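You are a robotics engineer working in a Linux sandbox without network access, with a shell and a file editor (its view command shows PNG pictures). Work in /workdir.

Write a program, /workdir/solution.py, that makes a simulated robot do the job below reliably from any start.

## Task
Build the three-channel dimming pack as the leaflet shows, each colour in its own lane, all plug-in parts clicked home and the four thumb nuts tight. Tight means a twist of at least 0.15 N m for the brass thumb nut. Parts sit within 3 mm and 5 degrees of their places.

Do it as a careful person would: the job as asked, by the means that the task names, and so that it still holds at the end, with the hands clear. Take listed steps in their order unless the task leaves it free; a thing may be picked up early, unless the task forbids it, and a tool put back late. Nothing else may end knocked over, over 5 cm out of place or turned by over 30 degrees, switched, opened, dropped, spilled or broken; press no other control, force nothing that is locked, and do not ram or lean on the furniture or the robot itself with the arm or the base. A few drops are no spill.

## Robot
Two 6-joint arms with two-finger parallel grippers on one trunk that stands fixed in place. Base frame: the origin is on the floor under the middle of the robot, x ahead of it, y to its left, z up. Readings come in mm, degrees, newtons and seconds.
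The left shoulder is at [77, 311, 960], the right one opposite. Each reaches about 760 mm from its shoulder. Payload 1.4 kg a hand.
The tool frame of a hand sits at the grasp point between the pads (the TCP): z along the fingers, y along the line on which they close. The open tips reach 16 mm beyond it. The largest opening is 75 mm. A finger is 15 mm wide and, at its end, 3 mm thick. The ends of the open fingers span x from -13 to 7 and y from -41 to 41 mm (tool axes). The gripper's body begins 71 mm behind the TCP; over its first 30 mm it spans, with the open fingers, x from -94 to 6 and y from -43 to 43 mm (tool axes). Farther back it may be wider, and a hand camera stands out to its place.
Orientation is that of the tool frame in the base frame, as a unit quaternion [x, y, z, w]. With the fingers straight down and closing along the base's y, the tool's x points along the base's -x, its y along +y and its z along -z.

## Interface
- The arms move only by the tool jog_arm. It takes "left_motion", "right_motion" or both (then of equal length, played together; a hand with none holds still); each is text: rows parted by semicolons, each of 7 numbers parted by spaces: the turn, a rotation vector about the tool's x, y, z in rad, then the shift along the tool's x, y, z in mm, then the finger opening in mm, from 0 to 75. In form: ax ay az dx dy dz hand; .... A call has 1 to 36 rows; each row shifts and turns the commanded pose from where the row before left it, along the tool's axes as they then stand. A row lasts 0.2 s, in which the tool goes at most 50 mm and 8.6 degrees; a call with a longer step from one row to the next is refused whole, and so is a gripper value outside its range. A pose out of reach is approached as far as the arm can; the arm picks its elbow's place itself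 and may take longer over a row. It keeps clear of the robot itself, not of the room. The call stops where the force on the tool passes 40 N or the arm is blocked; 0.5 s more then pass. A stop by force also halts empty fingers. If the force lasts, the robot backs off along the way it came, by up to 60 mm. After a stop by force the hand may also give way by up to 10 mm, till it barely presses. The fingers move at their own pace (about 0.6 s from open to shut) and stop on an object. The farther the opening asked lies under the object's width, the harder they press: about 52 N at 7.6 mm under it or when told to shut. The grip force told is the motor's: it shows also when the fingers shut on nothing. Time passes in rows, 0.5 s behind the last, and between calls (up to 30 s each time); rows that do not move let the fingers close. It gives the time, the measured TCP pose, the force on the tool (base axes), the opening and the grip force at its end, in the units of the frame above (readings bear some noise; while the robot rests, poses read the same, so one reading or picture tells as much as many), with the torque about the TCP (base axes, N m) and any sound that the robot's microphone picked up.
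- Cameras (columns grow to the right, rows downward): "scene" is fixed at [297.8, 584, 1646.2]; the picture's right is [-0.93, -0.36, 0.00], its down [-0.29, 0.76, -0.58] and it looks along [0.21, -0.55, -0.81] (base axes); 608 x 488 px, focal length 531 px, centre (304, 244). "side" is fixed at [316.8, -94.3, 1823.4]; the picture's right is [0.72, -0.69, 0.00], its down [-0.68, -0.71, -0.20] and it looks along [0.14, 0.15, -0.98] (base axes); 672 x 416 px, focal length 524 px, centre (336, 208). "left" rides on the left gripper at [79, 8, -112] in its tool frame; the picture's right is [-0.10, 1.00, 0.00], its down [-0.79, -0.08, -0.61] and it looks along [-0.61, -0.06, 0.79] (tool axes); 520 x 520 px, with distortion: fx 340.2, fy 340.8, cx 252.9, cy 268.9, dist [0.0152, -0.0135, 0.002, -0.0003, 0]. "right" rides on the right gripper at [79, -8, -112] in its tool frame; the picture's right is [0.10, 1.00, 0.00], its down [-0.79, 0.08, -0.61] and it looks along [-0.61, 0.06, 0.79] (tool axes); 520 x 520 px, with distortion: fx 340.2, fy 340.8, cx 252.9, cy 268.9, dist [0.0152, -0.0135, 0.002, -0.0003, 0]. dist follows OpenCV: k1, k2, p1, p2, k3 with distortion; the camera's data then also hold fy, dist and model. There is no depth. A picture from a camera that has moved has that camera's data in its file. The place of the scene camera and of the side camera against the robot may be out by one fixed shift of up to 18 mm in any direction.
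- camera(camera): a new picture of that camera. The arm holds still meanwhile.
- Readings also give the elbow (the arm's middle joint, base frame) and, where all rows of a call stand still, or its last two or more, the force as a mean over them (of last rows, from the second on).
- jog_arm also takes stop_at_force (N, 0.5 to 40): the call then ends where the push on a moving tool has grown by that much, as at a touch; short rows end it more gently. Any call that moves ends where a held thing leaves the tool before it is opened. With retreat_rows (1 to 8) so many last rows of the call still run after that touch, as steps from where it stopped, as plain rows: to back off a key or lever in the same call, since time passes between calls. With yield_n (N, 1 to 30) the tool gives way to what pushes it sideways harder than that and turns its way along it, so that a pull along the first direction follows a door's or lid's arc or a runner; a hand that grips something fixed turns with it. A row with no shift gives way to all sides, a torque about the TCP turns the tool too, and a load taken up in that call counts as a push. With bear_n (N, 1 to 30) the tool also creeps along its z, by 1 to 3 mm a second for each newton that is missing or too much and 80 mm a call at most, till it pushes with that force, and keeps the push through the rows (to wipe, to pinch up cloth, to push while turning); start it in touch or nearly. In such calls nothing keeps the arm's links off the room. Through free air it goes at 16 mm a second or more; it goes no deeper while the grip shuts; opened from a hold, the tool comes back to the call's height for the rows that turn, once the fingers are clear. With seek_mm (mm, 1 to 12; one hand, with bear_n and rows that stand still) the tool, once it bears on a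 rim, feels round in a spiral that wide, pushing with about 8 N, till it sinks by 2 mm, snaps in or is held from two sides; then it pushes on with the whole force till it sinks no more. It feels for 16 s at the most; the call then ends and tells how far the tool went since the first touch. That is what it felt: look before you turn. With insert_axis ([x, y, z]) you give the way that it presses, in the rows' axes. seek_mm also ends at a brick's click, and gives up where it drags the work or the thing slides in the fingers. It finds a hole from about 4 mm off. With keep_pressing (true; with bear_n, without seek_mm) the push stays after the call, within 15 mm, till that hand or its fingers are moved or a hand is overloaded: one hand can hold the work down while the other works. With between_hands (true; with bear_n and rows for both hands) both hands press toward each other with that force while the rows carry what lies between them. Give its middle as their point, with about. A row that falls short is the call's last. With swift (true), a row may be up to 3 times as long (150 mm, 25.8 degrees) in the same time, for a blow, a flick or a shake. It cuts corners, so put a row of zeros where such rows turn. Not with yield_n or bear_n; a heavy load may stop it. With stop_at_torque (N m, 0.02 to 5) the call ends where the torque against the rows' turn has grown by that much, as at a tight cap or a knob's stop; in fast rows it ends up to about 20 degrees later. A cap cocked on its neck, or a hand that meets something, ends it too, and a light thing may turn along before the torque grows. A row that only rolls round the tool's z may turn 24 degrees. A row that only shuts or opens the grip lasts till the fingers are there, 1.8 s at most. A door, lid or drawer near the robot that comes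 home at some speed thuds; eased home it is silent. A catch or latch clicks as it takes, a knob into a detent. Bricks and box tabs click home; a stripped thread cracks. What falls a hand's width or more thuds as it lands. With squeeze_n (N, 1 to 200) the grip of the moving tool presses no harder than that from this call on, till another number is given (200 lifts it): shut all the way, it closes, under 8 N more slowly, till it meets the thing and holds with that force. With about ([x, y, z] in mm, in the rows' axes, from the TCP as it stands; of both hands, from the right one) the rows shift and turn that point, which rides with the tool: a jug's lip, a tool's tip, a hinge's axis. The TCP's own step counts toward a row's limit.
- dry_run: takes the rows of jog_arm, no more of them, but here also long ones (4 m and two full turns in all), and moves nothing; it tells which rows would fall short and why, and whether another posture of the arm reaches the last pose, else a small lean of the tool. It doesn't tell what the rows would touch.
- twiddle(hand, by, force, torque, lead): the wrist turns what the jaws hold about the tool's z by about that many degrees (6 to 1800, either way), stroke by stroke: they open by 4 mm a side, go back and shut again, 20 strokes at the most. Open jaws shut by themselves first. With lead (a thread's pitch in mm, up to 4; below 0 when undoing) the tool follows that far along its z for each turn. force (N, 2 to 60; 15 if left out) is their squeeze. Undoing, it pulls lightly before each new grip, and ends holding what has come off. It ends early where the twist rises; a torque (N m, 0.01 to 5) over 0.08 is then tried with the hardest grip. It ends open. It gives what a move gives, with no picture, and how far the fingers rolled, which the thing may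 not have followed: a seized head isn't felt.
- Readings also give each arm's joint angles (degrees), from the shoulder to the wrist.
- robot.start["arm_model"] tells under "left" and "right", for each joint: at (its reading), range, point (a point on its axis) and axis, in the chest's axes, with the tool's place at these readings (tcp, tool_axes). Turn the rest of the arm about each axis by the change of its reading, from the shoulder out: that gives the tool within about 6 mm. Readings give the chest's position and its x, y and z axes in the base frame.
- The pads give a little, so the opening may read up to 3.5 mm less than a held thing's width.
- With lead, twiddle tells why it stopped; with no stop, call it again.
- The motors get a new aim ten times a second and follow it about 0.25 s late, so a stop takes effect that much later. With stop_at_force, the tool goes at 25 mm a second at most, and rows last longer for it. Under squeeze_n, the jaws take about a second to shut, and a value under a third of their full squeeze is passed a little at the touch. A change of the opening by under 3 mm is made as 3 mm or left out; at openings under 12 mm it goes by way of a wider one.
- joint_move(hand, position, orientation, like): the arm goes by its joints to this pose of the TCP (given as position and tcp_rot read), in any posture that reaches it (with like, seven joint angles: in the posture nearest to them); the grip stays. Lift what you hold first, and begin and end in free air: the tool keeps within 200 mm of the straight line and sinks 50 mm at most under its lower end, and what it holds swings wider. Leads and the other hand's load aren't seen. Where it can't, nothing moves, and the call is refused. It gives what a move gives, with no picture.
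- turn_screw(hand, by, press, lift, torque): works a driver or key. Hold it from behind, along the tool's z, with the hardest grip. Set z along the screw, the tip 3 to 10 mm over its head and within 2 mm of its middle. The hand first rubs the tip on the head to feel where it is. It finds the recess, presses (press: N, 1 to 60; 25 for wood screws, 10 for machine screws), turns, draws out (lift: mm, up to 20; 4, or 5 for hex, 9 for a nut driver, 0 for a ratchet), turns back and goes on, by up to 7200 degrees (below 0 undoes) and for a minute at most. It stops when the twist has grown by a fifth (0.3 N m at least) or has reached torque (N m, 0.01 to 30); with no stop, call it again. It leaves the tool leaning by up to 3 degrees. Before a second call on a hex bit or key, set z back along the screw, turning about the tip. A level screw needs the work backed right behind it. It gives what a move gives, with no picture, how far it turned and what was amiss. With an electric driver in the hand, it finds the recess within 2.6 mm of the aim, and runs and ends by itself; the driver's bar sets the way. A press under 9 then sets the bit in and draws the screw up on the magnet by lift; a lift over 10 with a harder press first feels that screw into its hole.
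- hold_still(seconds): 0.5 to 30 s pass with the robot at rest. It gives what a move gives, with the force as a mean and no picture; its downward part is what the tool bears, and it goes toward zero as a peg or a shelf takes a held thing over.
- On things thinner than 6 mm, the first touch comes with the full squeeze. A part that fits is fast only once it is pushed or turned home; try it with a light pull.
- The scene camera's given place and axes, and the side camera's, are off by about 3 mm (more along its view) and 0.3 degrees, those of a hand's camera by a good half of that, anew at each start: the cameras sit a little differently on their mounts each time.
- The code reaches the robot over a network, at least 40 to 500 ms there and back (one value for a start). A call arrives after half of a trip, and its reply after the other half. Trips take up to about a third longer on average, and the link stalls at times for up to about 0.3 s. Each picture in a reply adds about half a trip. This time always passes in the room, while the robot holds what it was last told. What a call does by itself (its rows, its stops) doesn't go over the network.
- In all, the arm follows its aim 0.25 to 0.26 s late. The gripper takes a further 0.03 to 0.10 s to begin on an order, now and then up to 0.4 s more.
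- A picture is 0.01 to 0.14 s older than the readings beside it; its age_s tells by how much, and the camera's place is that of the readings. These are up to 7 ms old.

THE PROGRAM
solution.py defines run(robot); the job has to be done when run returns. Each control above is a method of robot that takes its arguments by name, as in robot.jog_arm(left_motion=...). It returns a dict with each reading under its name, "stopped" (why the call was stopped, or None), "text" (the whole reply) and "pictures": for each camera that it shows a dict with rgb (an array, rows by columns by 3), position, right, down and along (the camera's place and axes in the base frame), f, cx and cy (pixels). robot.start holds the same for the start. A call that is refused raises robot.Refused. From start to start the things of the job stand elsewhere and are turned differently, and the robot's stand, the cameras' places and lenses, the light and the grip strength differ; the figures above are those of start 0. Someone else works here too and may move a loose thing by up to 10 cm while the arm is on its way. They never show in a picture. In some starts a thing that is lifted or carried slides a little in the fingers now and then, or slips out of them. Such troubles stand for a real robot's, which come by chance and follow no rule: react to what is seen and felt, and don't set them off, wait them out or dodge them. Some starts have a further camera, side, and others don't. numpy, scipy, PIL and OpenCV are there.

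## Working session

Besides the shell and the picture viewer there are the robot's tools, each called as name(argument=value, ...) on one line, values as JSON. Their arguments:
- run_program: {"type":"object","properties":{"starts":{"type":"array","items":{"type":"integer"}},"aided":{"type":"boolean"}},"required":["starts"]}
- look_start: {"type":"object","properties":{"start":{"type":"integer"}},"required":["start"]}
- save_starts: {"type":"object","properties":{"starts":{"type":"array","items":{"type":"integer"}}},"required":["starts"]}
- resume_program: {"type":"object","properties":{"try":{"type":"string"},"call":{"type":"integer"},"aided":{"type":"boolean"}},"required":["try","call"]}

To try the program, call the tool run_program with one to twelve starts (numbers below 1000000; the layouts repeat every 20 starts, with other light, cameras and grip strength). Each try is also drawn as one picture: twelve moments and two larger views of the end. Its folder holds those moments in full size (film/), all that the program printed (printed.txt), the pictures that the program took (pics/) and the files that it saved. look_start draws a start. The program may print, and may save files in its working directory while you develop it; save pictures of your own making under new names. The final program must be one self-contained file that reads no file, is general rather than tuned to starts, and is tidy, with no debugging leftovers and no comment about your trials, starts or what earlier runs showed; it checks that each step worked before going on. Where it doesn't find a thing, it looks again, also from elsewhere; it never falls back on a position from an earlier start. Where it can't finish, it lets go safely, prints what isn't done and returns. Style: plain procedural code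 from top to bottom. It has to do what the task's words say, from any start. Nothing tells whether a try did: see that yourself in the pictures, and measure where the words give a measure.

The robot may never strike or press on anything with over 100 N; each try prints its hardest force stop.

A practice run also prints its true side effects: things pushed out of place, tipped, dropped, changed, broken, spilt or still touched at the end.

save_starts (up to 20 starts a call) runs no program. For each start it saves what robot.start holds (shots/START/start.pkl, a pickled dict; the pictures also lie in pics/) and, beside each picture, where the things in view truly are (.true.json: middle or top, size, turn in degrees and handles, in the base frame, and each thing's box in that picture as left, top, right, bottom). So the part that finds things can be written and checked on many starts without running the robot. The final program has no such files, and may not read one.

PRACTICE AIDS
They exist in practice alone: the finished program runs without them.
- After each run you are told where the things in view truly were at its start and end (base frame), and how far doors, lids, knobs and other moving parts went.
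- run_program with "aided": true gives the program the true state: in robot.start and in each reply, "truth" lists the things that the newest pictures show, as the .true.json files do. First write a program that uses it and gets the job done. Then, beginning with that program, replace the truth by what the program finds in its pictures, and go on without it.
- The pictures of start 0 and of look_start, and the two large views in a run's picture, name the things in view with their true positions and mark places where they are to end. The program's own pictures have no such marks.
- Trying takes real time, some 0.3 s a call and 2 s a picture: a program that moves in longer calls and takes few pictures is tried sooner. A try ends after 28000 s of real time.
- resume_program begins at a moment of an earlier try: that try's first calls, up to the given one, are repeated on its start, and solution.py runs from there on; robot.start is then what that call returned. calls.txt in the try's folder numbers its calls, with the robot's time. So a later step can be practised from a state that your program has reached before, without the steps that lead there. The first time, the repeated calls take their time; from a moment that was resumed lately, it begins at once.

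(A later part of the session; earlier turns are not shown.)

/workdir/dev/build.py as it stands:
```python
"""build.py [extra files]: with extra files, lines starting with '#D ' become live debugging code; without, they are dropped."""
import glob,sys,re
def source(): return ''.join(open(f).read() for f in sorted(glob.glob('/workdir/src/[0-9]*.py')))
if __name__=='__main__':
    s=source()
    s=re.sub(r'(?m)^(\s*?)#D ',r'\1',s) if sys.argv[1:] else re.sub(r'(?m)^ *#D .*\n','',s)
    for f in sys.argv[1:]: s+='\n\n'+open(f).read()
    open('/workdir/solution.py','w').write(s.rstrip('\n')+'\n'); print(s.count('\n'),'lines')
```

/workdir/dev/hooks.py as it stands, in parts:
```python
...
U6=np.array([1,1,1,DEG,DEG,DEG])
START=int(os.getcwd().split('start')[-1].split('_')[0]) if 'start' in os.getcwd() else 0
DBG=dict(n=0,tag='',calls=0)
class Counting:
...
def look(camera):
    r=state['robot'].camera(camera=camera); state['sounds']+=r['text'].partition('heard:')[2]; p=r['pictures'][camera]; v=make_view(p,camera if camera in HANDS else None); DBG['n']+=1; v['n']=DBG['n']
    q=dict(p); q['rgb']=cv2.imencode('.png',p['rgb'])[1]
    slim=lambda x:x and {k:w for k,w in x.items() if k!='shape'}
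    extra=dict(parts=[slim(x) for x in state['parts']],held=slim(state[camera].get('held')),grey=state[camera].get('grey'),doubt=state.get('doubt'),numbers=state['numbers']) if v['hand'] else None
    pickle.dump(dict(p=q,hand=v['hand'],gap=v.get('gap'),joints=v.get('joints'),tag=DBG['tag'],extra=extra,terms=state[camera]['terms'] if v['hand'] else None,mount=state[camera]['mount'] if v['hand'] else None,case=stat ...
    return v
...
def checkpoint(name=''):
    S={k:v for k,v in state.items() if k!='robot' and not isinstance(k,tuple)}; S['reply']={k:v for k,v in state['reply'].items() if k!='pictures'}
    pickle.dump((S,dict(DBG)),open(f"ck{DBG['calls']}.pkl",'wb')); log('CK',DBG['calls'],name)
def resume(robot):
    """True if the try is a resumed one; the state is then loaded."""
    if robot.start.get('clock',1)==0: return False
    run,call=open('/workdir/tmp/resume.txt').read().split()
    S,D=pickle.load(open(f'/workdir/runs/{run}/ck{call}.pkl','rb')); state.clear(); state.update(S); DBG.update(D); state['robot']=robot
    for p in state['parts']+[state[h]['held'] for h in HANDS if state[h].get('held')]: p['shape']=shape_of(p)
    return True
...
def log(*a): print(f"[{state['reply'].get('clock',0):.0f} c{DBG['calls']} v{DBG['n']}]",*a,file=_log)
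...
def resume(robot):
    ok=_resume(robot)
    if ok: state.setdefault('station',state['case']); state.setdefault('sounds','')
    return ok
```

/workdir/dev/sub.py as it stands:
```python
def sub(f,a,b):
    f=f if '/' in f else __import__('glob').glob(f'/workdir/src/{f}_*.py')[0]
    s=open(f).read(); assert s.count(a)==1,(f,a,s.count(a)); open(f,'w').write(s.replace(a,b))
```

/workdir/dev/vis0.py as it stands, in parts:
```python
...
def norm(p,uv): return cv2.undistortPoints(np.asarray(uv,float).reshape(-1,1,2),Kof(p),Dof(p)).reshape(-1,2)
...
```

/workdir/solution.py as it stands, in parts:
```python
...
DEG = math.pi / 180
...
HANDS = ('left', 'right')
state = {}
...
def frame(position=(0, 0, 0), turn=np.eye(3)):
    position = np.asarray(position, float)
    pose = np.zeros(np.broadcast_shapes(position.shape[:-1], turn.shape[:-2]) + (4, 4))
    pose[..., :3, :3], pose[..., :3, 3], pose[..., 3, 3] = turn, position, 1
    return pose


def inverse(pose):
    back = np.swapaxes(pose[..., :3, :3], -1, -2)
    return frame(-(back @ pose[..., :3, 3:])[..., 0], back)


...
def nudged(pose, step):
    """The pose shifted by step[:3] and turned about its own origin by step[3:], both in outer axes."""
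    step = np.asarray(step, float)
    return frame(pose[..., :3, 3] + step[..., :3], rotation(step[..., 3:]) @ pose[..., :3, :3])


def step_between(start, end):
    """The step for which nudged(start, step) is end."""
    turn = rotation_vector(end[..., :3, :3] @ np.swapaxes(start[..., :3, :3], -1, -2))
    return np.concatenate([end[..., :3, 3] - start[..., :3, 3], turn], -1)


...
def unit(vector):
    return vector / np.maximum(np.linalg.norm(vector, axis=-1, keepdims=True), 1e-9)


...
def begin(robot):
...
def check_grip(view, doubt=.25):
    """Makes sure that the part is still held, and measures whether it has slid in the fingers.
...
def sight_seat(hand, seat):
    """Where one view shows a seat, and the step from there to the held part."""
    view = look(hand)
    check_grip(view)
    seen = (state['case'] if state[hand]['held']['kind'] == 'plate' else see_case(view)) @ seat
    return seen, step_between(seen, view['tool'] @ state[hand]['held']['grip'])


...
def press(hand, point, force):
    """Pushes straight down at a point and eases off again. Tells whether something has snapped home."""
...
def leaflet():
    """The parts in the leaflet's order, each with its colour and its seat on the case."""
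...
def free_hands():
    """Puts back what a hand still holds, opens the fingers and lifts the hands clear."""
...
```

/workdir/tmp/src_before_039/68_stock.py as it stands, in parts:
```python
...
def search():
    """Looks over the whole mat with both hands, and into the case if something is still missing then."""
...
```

```bash
cd /workdir; python3 - <<'EOF'
import re,glob,numpy as np
n=0
for f in sorted(glob.glob('runs/03[678]_start*/log.txt')):
    L=open(f).read().split('\n')
    for i,l in enumerate(L):
        m=re.search(r'(v\d+)\]\s+refit (\w+) \[(.*?)\] match (\S+) n (\d+) col (\S+) \[(.*?)\]',l)
        if not m: continue
        s=np.array(m[3].split(),float); d=np.array(m[7].split(),float)
        if len(s)!=4: continue
        n+=1
        if s[2:].max()>s[:2].max():
            ctx=next((re.sub(r'^\[.*?\]\s+','',x).split()[0] for x in L[i+1:i+4] if 'case match' not in x),'')
            prev=re.sub(r'^\[.*?\]\s+','',L[i-1]).split()[0]
            print(f[5:16],m[1],m[2],'lead %.2f best %.2f'%(s[2:].max()-s[:2].max(),s.max()),'match',m[4],'mm %.1f deg %.1f'%(np.linalg.norm(d[:3]),np.linalg.norm(d[3:])),d[:3],prev,'>',ctx)
print(n)
EOF
```

```text
036_start40 v282 nut lead 0.06 best -0.09 match 0.55 mm 1.8 deg 13.1 [ 0.78  1.59 -0.37] line_up > NUT
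036_start40 v308 lens lead 0.12 best 0.31 match 0.83 mm 3.8 deg 0.7 [-2.48 -0.93  2.74] TOUCH > LANDED
036_start40 v316 lens lead 0.12 best 0.28 match 0.86 mm 2.4 deg 2.8 [-0.61  0.65  2.27] line_up > line_up
036_start40 v317 lens lead 0.16 best 0.32 match 0.89 mm 3.8 deg 1.2 [-1.68  1.32  3.14] line_up > TOUCH
036_start40 v349 knob lead 0.10 best -0.06 match 0.63 mm 8.3 deg 7.3 [-3.35 -5.13  5.58] press > HOME
036_start41 v112 fuse lead 0.04 best 0.41 match 0.91 mm 3.8 deg 6.6 [-0.41 -1.09 -3.57] refit > creep
036_start41 v134 fuse lead 0.03 best 0.11 match 0.78 mm 6.3 deg 0.9 [ 0.53 -3.04  5.49] refit > line_up
036_start41 v135 fuse lead 0.10 best 0.12 match 0.73 mm 7.0 deg 5.3 [ 0.37 -4.79  5.13] line_up > line_up
036_start41 v136 fuse lead 0.10 best 0.07 match 0.70 mm 8.4 deg 1.6 [ 0.32 -5.21  6.52] line_up > TOUCH
036_start41 v137 fuse lead 0.05 best 0.04 match 0.68 mm 4.3 deg 1.4 [ 0.19 -2.3   3.66] TOUCH > LANDED
036_start41 v302 nut lead 0.63 best 0.05 match 0.66 mm 5.8 deg 3.2 [ 4.62 -3.26 -1.05] refit > line_up
036_start41 v381 nut lead 0.03 best 0.30 match 0.82 mm 4.7 deg 2.6 [-0.38  0.01 -4.65] refit > creep
036_start41 v424 lens lead 0.11 best 0.09 match 0.72 mm 3.0 deg 4.7 [ 0.97 -0.59  2.83] line_up > TOUCH
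036_start41 v434 lens lead 0.03 best -0.08 match 0.60 mm 5.9 deg 1.0 [-2.34  0.4   5.44] line_up > TOUCH
036_start41 v435 lens lead 0.10 best -0.02 match 0.61 mm 7.4 deg 7.8 [-3.83  0.64  6.27] TOUCH > LANDED
036_start41 v445 lens lead 0.27 best 0.02 match 0.63 mm 7.3 deg 1.2 [-3.33 -0.51  6.42] TOUCH > LANDED
036_start41 v467 knob lead 0.04 best 0.37 match 0.98 mm 3.2 deg 0.9 [-0.72  0.3  -3.15] stops > HOME
036_start45 v121 fuse lead 0.03 best 0.15 match 0.76 mm 6.0 deg 1.3 [ 0.22 -2.66  5.35] line_up > line_up
036_start45 v194 dimmer lead 0.79 best 0.24 match 0.81 mm 4.6 deg 1.1 [-0.17 -0.41  4.57] shut > refit
036_start47 v193 dimmer lead 0.04 best -0.34 match 0.51 mm 7.3 deg 3.6 [-0.23  0.64 -7.24] refit > line_up
036_start47 v242 nut lead 0.03 best 0.24 match 0.77 mm 4.3 deg 0.9 [-0.3  -0.66 -4.25] refit > creep
036_start47 v284 nut lead 0.06 best 0.04 match 0.67 mm 6.0 deg 0.3 [-1.2  -2.92  5.13] line_up > NUT
036_start47 v333 lens lead 0.06 best 0.17 match 0.78 mm 6.0 deg 1.7 [ 1.3  -2.3   5.39] line_up > TOUCH
036_start47 v334 lens lead 0.28 best 0.30 match 0.90 mm 5.6 deg 2.6 [ 1.18 -2.49  4.93] !! > HOME
036_start47 v374 knob lead 0.18 best 0.01 match 0.64 mm 10.1 deg 9.3 [-5.25 -4.94  7.03] press > HOME
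036_start47 v383 knob lead 0.02 best 0.01 match 0.63 mm 1.5 deg 4.5 [-0.33 -0.03  1.5 ] TOUCH > LANDED
036_start49 v398 nut lead 0.08 best -0.01 match 0.58 mm 5.0 deg 0.8 [ 4.95 -0.06 -0.58] refit > creep
036_start52 v275 dimmer lead 0.10 best 0.26 match 0.76 mm 3.6 deg 0.7 [-0.   -0.89  3.45] shut > refit
036_start52 v302 dimmer lead 0.08 best -0.12 match 0.50 mm 1.7 deg 3.8 [-0.04 -0.39 -1.67] press > LANDED
036_start53 v322 nut lead 0.01 best 0.05 match 0.67 mm 4.2 deg 8.2 [-0.54 -2.06  3.64] refit > line_up
036_start53 v367 nut lead 0.04 best -0.05 match 0.56 mm 2.1 deg 7.2 [-0.17 -0.72  1.92] line_up > NUT
036_start53 v430 nut lead 0.02 best -0.20 match 0.43 mm 5.1 deg 5.5 [-2.24  0.93  4.44] line_up > line_up
036_start53 v431 nut lead 0.04 best -0.13 match 0.55 mm 5.6 deg 5.7 [-2.2   1.08  5.06] line_up > line_up
036_start56 v322 dimmer lead 0.02 best -0.01 match 0.63 mm 2.0 deg 5.4 [-0.1   1.85 -0.66] refit > line_up
036_start56 v324 dimmer lead 0.06 best 0.00 match 0.68 mm 2.4 deg 6.7 [ 0.14 -1.44  1.87] line_up > line_up
036_start56 v341 nut lead 0.04 best 0.02 match 0.62 mm 4.6 deg 3.6 [ 0.16  0.   -4.6 ] refit > line_up
036_start56 v538 nut lead 0.16 best 0.22 match 0.78 mm 4.0 deg 7.9 [-2.91 -1.06  2.53] line_up > NUT
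036_start56 v551 lens lead 0.07 best 0.17 match 0.79 mm 5.0 deg 5.6 [ 2.01 -1.07  4.41] line_up > line_up
036_start56 v552 lens lead 0.04 best 0.09 match 0.74 mm 4.4 deg 2.8 [ 1.44 -0.81  4.04] line_up > TOUCH
036_start56 v553 lens lead 0.39 best 0.39 match 0.93 mm 5.0 deg 0.2 [ 2.24 -0.92  4.41] TOUCH > LANDED
036_start56 v554 lens lead 0.27 best 0.39 match 0.93 mm 5.0 deg 0.5 [ 2.05 -0.95  4.46] stops > HOME
036_start57 v236 nut lead 0.01 best -0.04 match 0.45 mm 3.7 deg 2.9 [-0.34 -1.   -3.54] shut > refit
036_start59 v175 fuse lead 0.01 best 0.12 match 0.75 mm 6.5 deg 3.5 [ 0.26 -4.17  4.98] line_up > TOUCH
036_start59 v222 dimmer lead 0.03 best -0.16 match 0.55 mm 3.5 deg 6.1 [ 0.24 -3.17  1.49] refit > line_up
036_start59 v331 nut lead 0.03 best 0.03 match 0.54 mm 1.2 deg 23.4 [ 0.42 -0.38 -1.1 ] shut > refit
036_start59 v357 lens lead 0.09 best 0.12 match 0.71 mm 3.7 deg 12.4 [-1.7  -1.99  2.61] shut > refit
036_start59 v358 lens lead 0.03 best 0.06 match 0.66 mm 3.8 deg 1.5 [-2.07  0.76  3.09] refit > line_up
036_start59 v361 lens lead 0.05 best 0.11 match 0.71 mm 2.7 deg 4.9 [-1.55  0.47  2.12] line_up > line_up
036_start59 v362 lens lead 0.12 best 0.11 match 0.70 mm 6.0 deg 3.6 [-3.6   0.47  4.76] line_up > TOUCH
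036_start59 v363 lens lead 0.22 best 0.33 match 0.97 mm 0.7 deg 0.4 [ 0.67 -0.04 -0.03] TOUCH > LANDED
036_start59 v385 lens lead 0.01 best 0.17 match 0.79 mm 7.5 deg 4.5 [-3.27 -1.06  6.64] LANDED > LANDED
036_start59 v396 knob lead 0.01 best 0.27 match 0.83 mm 2.4 deg 0.8 [ 0.6  -0.63  2.21] TOUCH > LANDED
037_start66 v99 nut lead 0.02 best -0.14 match 0.54 mm 0.8 deg 6.6 [ 0.19 -0.06 -0.78] line_up > line_up
037_start68 v50 nut lead 0.04 best -0.06 match 0.46 mm 5.6 deg 2.5 [ 3.06 -0.35 -4.63] refit > creep
037_start68 v79 nut lead 0.55 best 0.22 match 0.88 mm 3.9 deg 4.8 [-1.38  1.11  3.49] shut > refit
037_start68 v107 nut lead 0.01 best -0.05 match 0.60 mm 2.5 deg 4.1 [-0.61 -1.39  1.96] line_up > line_up
037_start70 v56 nut lead 0.03 best 0.11 match 0.74 mm 4.1 deg 18.3 [ 2.06 -0.13 -3.57] shut > refit
037_start72 v116 nut lead 0.02 best 0.10 match 0.64 mm 5.6 deg 1.8 [-1.37 -3.78  3.93] refit > line_up
037_start72 v117 nut lead 0.08 best 0.07 match 0.61 mm 5.3 deg 0.1 [-1.43 -3.58  3.63] line_up > line_up
037_start72 v118 nut lead 0.11 best 0.08 match 0.69 mm 5.7 deg 0.3 [-1.44 -3.92  3.92] line_up > NUT
037_start73 v85 nut lead 0.08 best 0.17 match 0.77 mm 5.1 deg 13.2 [ 1.56  1.97 -4.49] refit > creep
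037_start75 v68 nut lead 0.08 best -0.06 match 0.43 mm 2.7 deg 6.7 [ 1.84  0.18 -1.92] refit > creep
037_start75 v97 nut lead 0.05 best 0.13 match 0.74 mm 5.3 deg 1.9 [ 1.3  -3.78  3.46] line_up > NUT
038_start83 v56 nut lead 0.02 best -0.18 match 0.39 mm 5.7 deg 2.7 [ 3.4  -0.22 -4.62] refit > creep
038_start83 v206 fuse lead 0.06 best 0.19 match 0.73 mm 3.0 deg 2.1 [-2.47  0.05  1.71] line_up > TOUCH
038_start83 v351 lens lead 0.12 best 0.14 match 0.72 mm 5.4 deg 0.5 [ 0.98 -2.29  4.76] refit > line_up
038_start83 v352 lens lead 0.13 best 0.02 match 0.60 mm 4.5 deg 0.4 [ 0.91 -2.11  3.88] line_up > line_up
038_start83 v353 lens lead 0.13 best 0.02 match 0.61 mm 5.0 deg 0.8 [ 0.91 -2.48  4.26] line_up > line_up
038_start83 v354 lens lead 0.07 best 0.06 match 0.71 mm 5.6 deg 5.3 [ 0.99 -2.76  4.82] line_up > TOUCH
038_start83 v355 lens lead 0.20 best 0.15 match 0.78 mm 6.4 deg 0.4 [ 1.09 -2.6   5.75] TOUCH > LANDED
038_start83 v356 lens lead 0.25 best 0.25 match 0.84 mm 6.5 deg 0.3 [ 1.06 -2.67  5.81] LANDED > LANDED
038_start83 v357 lens lead 0.22 best 0.23 match 0.82 mm 6.4 deg 0.6 [ 0.96 -2.56  5.76] LANDED > LANDED
038_start83 v358 lens lead 0.13 best 0.16 match 0.79 mm 3.0 deg 7.9 [ 0.34 -1.3   2.67] LANDED > LANDED
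038_start83 v359 lens lead 0.22 best 0.24 match 0.82 mm 4.0 deg 9.8 [ 0.54 -1.54  3.66] stops > HOME
038_start84 v114 fuse lead 0.08 best 0.25 match 0.80 mm 0.3 deg 7.8 [-0.28  0.08 -0.15] TOUCH > LANDED
038_start84 v184 dimmer lead 0.01 best -0.11 match 0.54 mm 1.5 deg 4.3 [-0.11 -1.23 -0.87] press > HOME
038_start84 v218 nut lead 0.13 best 0.07 match 0.77 mm 2.6 deg 23.0 [-1.8   0.23  1.89] shut > refit
038_start84 v231 nut lead 0.11 best 0.12 match 0.68 mm 3.1 deg 8.1 [ 1.16 -2.72  0.96] refit > creep
038_start84 v302 lens lead 0.11 best 0.16 match 0.74 mm 3.9 deg 2.9 [ 1.1  -1.25  3.55] line_up > line_up
038_start84 v305 lens lead 0.05 best 0.12 match 0.73 mm 4.4 deg 10.6 [ 1.15 -1.65  3.89] TOUCH > LANDED
038_start84 v306 lens lead 0.10 best 0.13 match 0.74 mm 1.9 deg 11.9 [ 0.6  -1.06  1.52] stops > HOME
038_start86 v177 fuse lead 0.13 best 0.53 match 0.99 mm 4.2 deg 6.3 [ 0.14 -0.55 -4.15] refit > creep
038_start86 v351 lens lead 0.02 best 0.20 match 0.79 mm 5.4 deg 1.9 [-2.22 -0.46  4.9 ] line_up > TOUCH
038_start86 v397 knob lead 0.01 best 0.04 match 0.65 mm 2.6 deg 2.6 [-0.51 -0.32  2.58] press > HOME
038_start88 v125 fuse lead 0.06 best 0.32 match 0.87 mm 4.0 deg 10.1 [-3.64 -1.72 -0.34] shut > refit
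038_start88 v308 nut lead 0.01 best 0.02 match 0.68 mm 2.7 deg 5.8 [ 1.53 -0.3  -2.22] line_up > NUT
038_start88 v353 lens lead 0.01 best 0.26 match 0.90 mm 4.3 deg 4.8 [-2.   -0.34  3.8 ] line_up > TOUCH
038_start88 v407 knob lead 0.10 best -0.10 match 0.63 mm 10.0 deg 8.8 [-6.59 -0.4   7.49] press > HOME
038_start91 v305 lens lead 0.20 best 0.33 match 0.92 mm 4.2 deg 1.0 [ 1.72 -0.96  3.7 ] TOUCH > LANDED
038_start91 v306 lens lead 0.10 best 0.41 match 1.00 mm 3.7 deg 0.9 [ 1.5  -0.79  3.25] stops > HOME
038_start91 v315 lens lead 0.01 best 0.03 match 0.61 mm 0.9 deg 3.9 [-0.39  0.24  0.77] TOUCH > LANDED
038_start91 v325 lens lead 0.22 best 0.27 match 0.85 mm 4.1 deg 4.2 [-1.92  0.05  3.57] line_up > TOUCH
038_start94 v177 dimmer lead 0.73 best 0.36 match 0.83 mm 3.1 deg 1.9 [-2.38 -1.81 -0.94] refit > creep
038_start94 v272 nut lead 0.02 best 0.17 match 0.81 mm 0.3 deg 2.2 [-0.19  0.07  0.23] refit > creep
038_start94 v298 lens lead 0.04 best 0.17 match 0.79 mm 6.2 deg 2.2 [-2.7   0.45  5.59] line_up > TOUCH
038_start94 v300 lens lead 0.01 best 0.18 match 0.81 mm 5.5 deg 1.3 [-2.1   0.29  5.04] press > HOME
038_start94 v316 lens lead 0.04 best 0.02 match 0.61 mm 4.2 deg 1.8 [-2.01 -0.09  3.7 ] refit > line_up
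038_start94 v319 lens lead 0.02 best 0.11 match 0.70 mm 4.3 deg 6.8 [-1.62 -0.13  3.98] line_up > TOUCH
038_start94 v320 lens lead 0.07 best 0.11 match 0.71 mm 6.3 deg 6.2 [-3.67 -0.25  5.11] TOUCH > LANDED
038_start94 v331 knob lead 0.12 best 0.38 match 1.00 mm 3.5 deg 1.4 [-0.17  0.26 -3.52] press > HOME
038_start94 v350 knob lead 0.03 best 0.17 match 0.71 mm 12.4 deg 15.8 [ 2.51 -6.39 10.27] TOUCH > LANDED
038_start95 v68 nut lead 0.02 best 0.01 match 0.60 mm 5.0 deg 1.8 [ 2.46 -0.32 -4.38] refit > creep
038_start95 v273 nut lead 0.01 best -0.12 match 0.54 mm 1.3 deg 5.6 [ 0.42  0.11 -1.24] refit > line_up
038_start95 v341 lens lead 0.02 best 0.39 match 0.91 mm 2.4 deg 0.4 [1.06 0.41 2.07] anchor > creep
038_start95 v371 lens lead 0.06 best 0.16 match 0.75 mm 4.7 deg 1.0 [-1.63  1.06  4.31] line_up > TOUCH
038_start95 v382 knob lead 0.01 best 0.12 match 0.71 mm 3.3 deg 5.7 [-1.22  1.53  2.6 ] TOUCH > LANDED
038_start95 v391 knob lead 0.03 best 0.14 match 0.72 mm 1.1 deg 5.2 [-0.59  0.53 -0.77] line_up > TOUCH
038_start95 v399 knob lead 0.01 best 0.22 match 0.75 mm 2.4 deg 0.5 [-0.56  0.46  2.3 ] refit > line_up
038_start95 v403 knob lead 0.06 best 0.15 match 0.68 mm 3.9 deg 0.4 [-1.16  0.64  3.72] TOUCH > LANDED
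038_start95 v404 knob lead 0.05 best 0.21 match 0.75 mm 0.7 deg 5.3 [-0.07  0.12  0.69] stops > HOME
038_start97 v218 nut lead 0.05 best 0.20 match 0.73 mm 8.0 deg 2.5 [ 0.39  3.24 -7.34] shut > refit
038_start97 v219 nut lead 0.05 best 0.09 match 0.63 mm 4.0 deg 1.3 [-1.01 -1.45 -3.64] refit > creep
038_start97 v290 lens lead 0.08 best 0.30 match 0.85 mm 3.2 deg 3.1 [-0.36 -0.43  3.1 ] refit > line_up
038_start97 v294 lens lead 0.12 best 0.24 match 0.77 mm 3.1 deg 5.1 [-1.05 -0.84  2.84] line_up > TOUCH
038_start97 v308 lens lead 0.21 best 0.20 match 0.80 mm 5.9 deg 4.5 [-2.93 -0.16  5.15] refit > line_up
038_start97 v312 lens lead 0.16 best 0.09 match 0.66 mm 5.3 deg 6.1 [-2.59  0.05  4.61] line_up > line_up
038_start97 v313 lens lead 0.02 best 0.02 match 0.68 mm 3.6 deg 11.6 [-1.55  0.53  3.17] line_up > TOUCH
038_start97 v314 lens lead 0.03 best -0.02 match 0.56 mm 6.7 deg 2.0 [-4.44  0.21  4.99] TOUCH > LANDED
038_start97 v336 lens lead 0.07 best 0.25 match 0.83 mm 6.5 deg 1.2 [-2.56  1.21  5.89] stops > HOME
038_start98 v56 nut lead 0.02 best -0.06 match 0.54 mm 4.1 deg 1.9 [ 2.01  0.02 -3.54] refit > creep
038_start98 v148 fuse lead 0.01 best 0.19 match 0.75 mm 7.8 deg 5.7 [ 0.17 -2.8   7.27] press > HOME
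038_start98 v234 dimmer lead 0.06 best -0.48 match 0.32 mm 3.5 deg 13.9 [-0.37 -0.63  3.4 ] refit > line_up
038_start98 v236 dimmer lead 0.02 best -0.50 match 0.30 mm 2.9 deg 11.0 [ 1.83  0.37 -2.28] line_up > TOUCH
038_start98 v237 dimmer lead 0.23 best -0.28 match 0.53 mm 10.6 deg 7.4 [ 1.70e-01 -1.00e-02 -1.06e+01] TOUCH > LANDED
038_start98 v356 lens lead 0.01 best 0.18 match 0.75 mm 4.3 deg 2.9 [ 1.14 -1.73  3.8 ] refit > line_up
038_start98 v357 lens lead 0.10 best 0.26 match 0.89 mm 5.8 deg 1.7 [ 1.58 -2.3   5.08] line_up > line_up
038_start98 v358 lens lead 0.14 best 0.28 match 0.87 mm 5.8 deg 1.0 [ 1.41 -2.22  5.22] line_up > line_up
038_start98 v360 lens lead 0.25 best 0.34 match 0.90 mm 3.7 deg 5.8 [ 0.68 -1.09  3.51] !! > HOME
038_start98 v383 lens lead 0.05 best 0.13 match 0.73 mm 7.3 deg 1.2 [-3.17 -0.69  6.58] press > HOME
038_start98 v412 knob lead 0.01 best 0.36 match 0.86 mm 0.9 deg 9.2 [-0.36  0.76 -0.42] line_up > line_up
038_start98 v415 knob lead 0.04 best -0.04 match 0.56 mm 4.3 deg 1.8 [ 0.54 -0.84  4.17] press > HOME
2904
```

```bash
cd /workdir; cat > /tmp/e3.py <<'EOF'
import sys; sys.path.insert(0,'/workdir/dev')
from sub import sub
sub('75', '''def check_grip(view, doubt=.25):
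    """Makes sure that the part is still held, and measures whether it has slid in the fingers.

    One view tells little about depth, so a change along the line of sight counts only together with one across it.
    """
    part, turn = state[view['hand']]['held'], view['tool'][:3, :3]
''', '''def check_grip(view, fresh=False):
    """Makes sure that the part is still held, and measures whether it has slid in the fingers.

    One view tells little about depth and lean, so unless the grip is fresh they count only together with a shift
    across the line of sight.
    """
    part, turn, doubt = state[view['hand']]['held'], view['tool'][:3, :3], .9 if fresh else .25
''')
sub('75', '''        shift, sight = (pose - before)[:3, 3], unit((before - view['camera'])[:3, 3])
        depth = shift @ sight * sight
        trusted = 1 if np.linalg.norm(shift - depth) > 1.5 else .5 if doubt > .5 else 0
        part['grip'] = inverse(view['tool']) @ frame((trusted - 1) * depth) @ pose
''', '''        step, sight = step_between(before, pose), unit((before - view['camera'])[:3, 3])
        depth = step[:3] @ sight
        if np.linalg.norm(step[:3] - depth * sight) < max(1.5, .3 * abs(depth)):
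            step[:3] -= (.5 if fresh else 1) * depth * sight
            step[3:] /= 1 if fresh else max(1, np.linalg.norm(step[3:]) / (1.5 * DEG))
        part['grip'] = inverse(view['tool']) @ nudged(before, step)
''')
sub('75', "check_grip(look(hand), .9)", "check_grip(look(hand), fresh=True)")
sub('80', "    #D if not again: return any(press(hand, point, force) for force in [*np.arange(12,most-1,4),most])\n", "")
sub('80', "    #D log('  HOME',part['kind'],sight_seat(hand, seat)[1]/U6)\n", "    #D log('  HOME',part['kind'],step_between(seen,look(hand)['tool']@part['grip'])/U6)\n")
EOF
python3 /tmp/e3.py; cat > dev/x6.py <<'EOF'
import resource
TIME_LIMIT = 4200.
_persist=persist
def persist(step,*a):
    c=DBG['calls']; ok=_persist(step,*a)
    if DBG['calls']>c: checkpoint(('DONE ' if ok else 'FAILED ')+step.__name__+' '+' '.join(x for x in a if isinstance(x,str))+' rss %d cpu %.0f'%(resource.getrusage(resource.RUSAGE_SELF).ru_maxrss/1024,time.process_time()))
    if step is calibrate: log('case',state['numbers'][42:],'tips',len(state[a[0]]['tips']),np.array(state[a[0]]['terms'][12:15]),'sightings',len(state[a[0]]['sightings']))
    return ok
def run(robot):
    robot=Counting(robot); steps=leaflet()
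    try:
        if not resume(robot):
            DBG['tag']='cal'; begin(robot)
            if not (persist(locate_case) and all(persist(calibrate, hand) for hand in HANDS)): return
        else:
            free_hands()
        DBG['tag']='work'
        if not state['counted']: persist(search)
        if not any(p.get('fitted') for p in state['parts']): persist(draw_case_near)
        while steps and persist(fit_part, *steps[0]): steps.pop(0)
        if not steps: persist(put_case_back)
        log('ALL DONE' if not steps else 'NOT DONE %d'%len(steps))
    except Exception: log('CRASH',traceback.format_exc()); checkpoint('crash'); return
    persist(withdraw)
EOF
cat > dev/x8.py <<'EOF'
_tighten=tighten
def tighten(hand,point):
    global TIGHT
    ok=_tighten(hand,point)
    if ok and START%3==0 and sum(p.get('tight',0) for p in state['parts'])==3:
        TIGHT=.55; log('STRIP TEST',_tighten(hand,point)); TIGHT=.35
    return ok
EOF
python3 dev/build.py dev/hooks.py dev/x6.py dev/x8.py; python3 -c "import ast;ast.parse(open('solution.py').read())"; du -sh runs; df -h . | tail -1
```

```text
2316 lines
9.7G	runs
/dev/vda        252G   12G   70G  14% /
```

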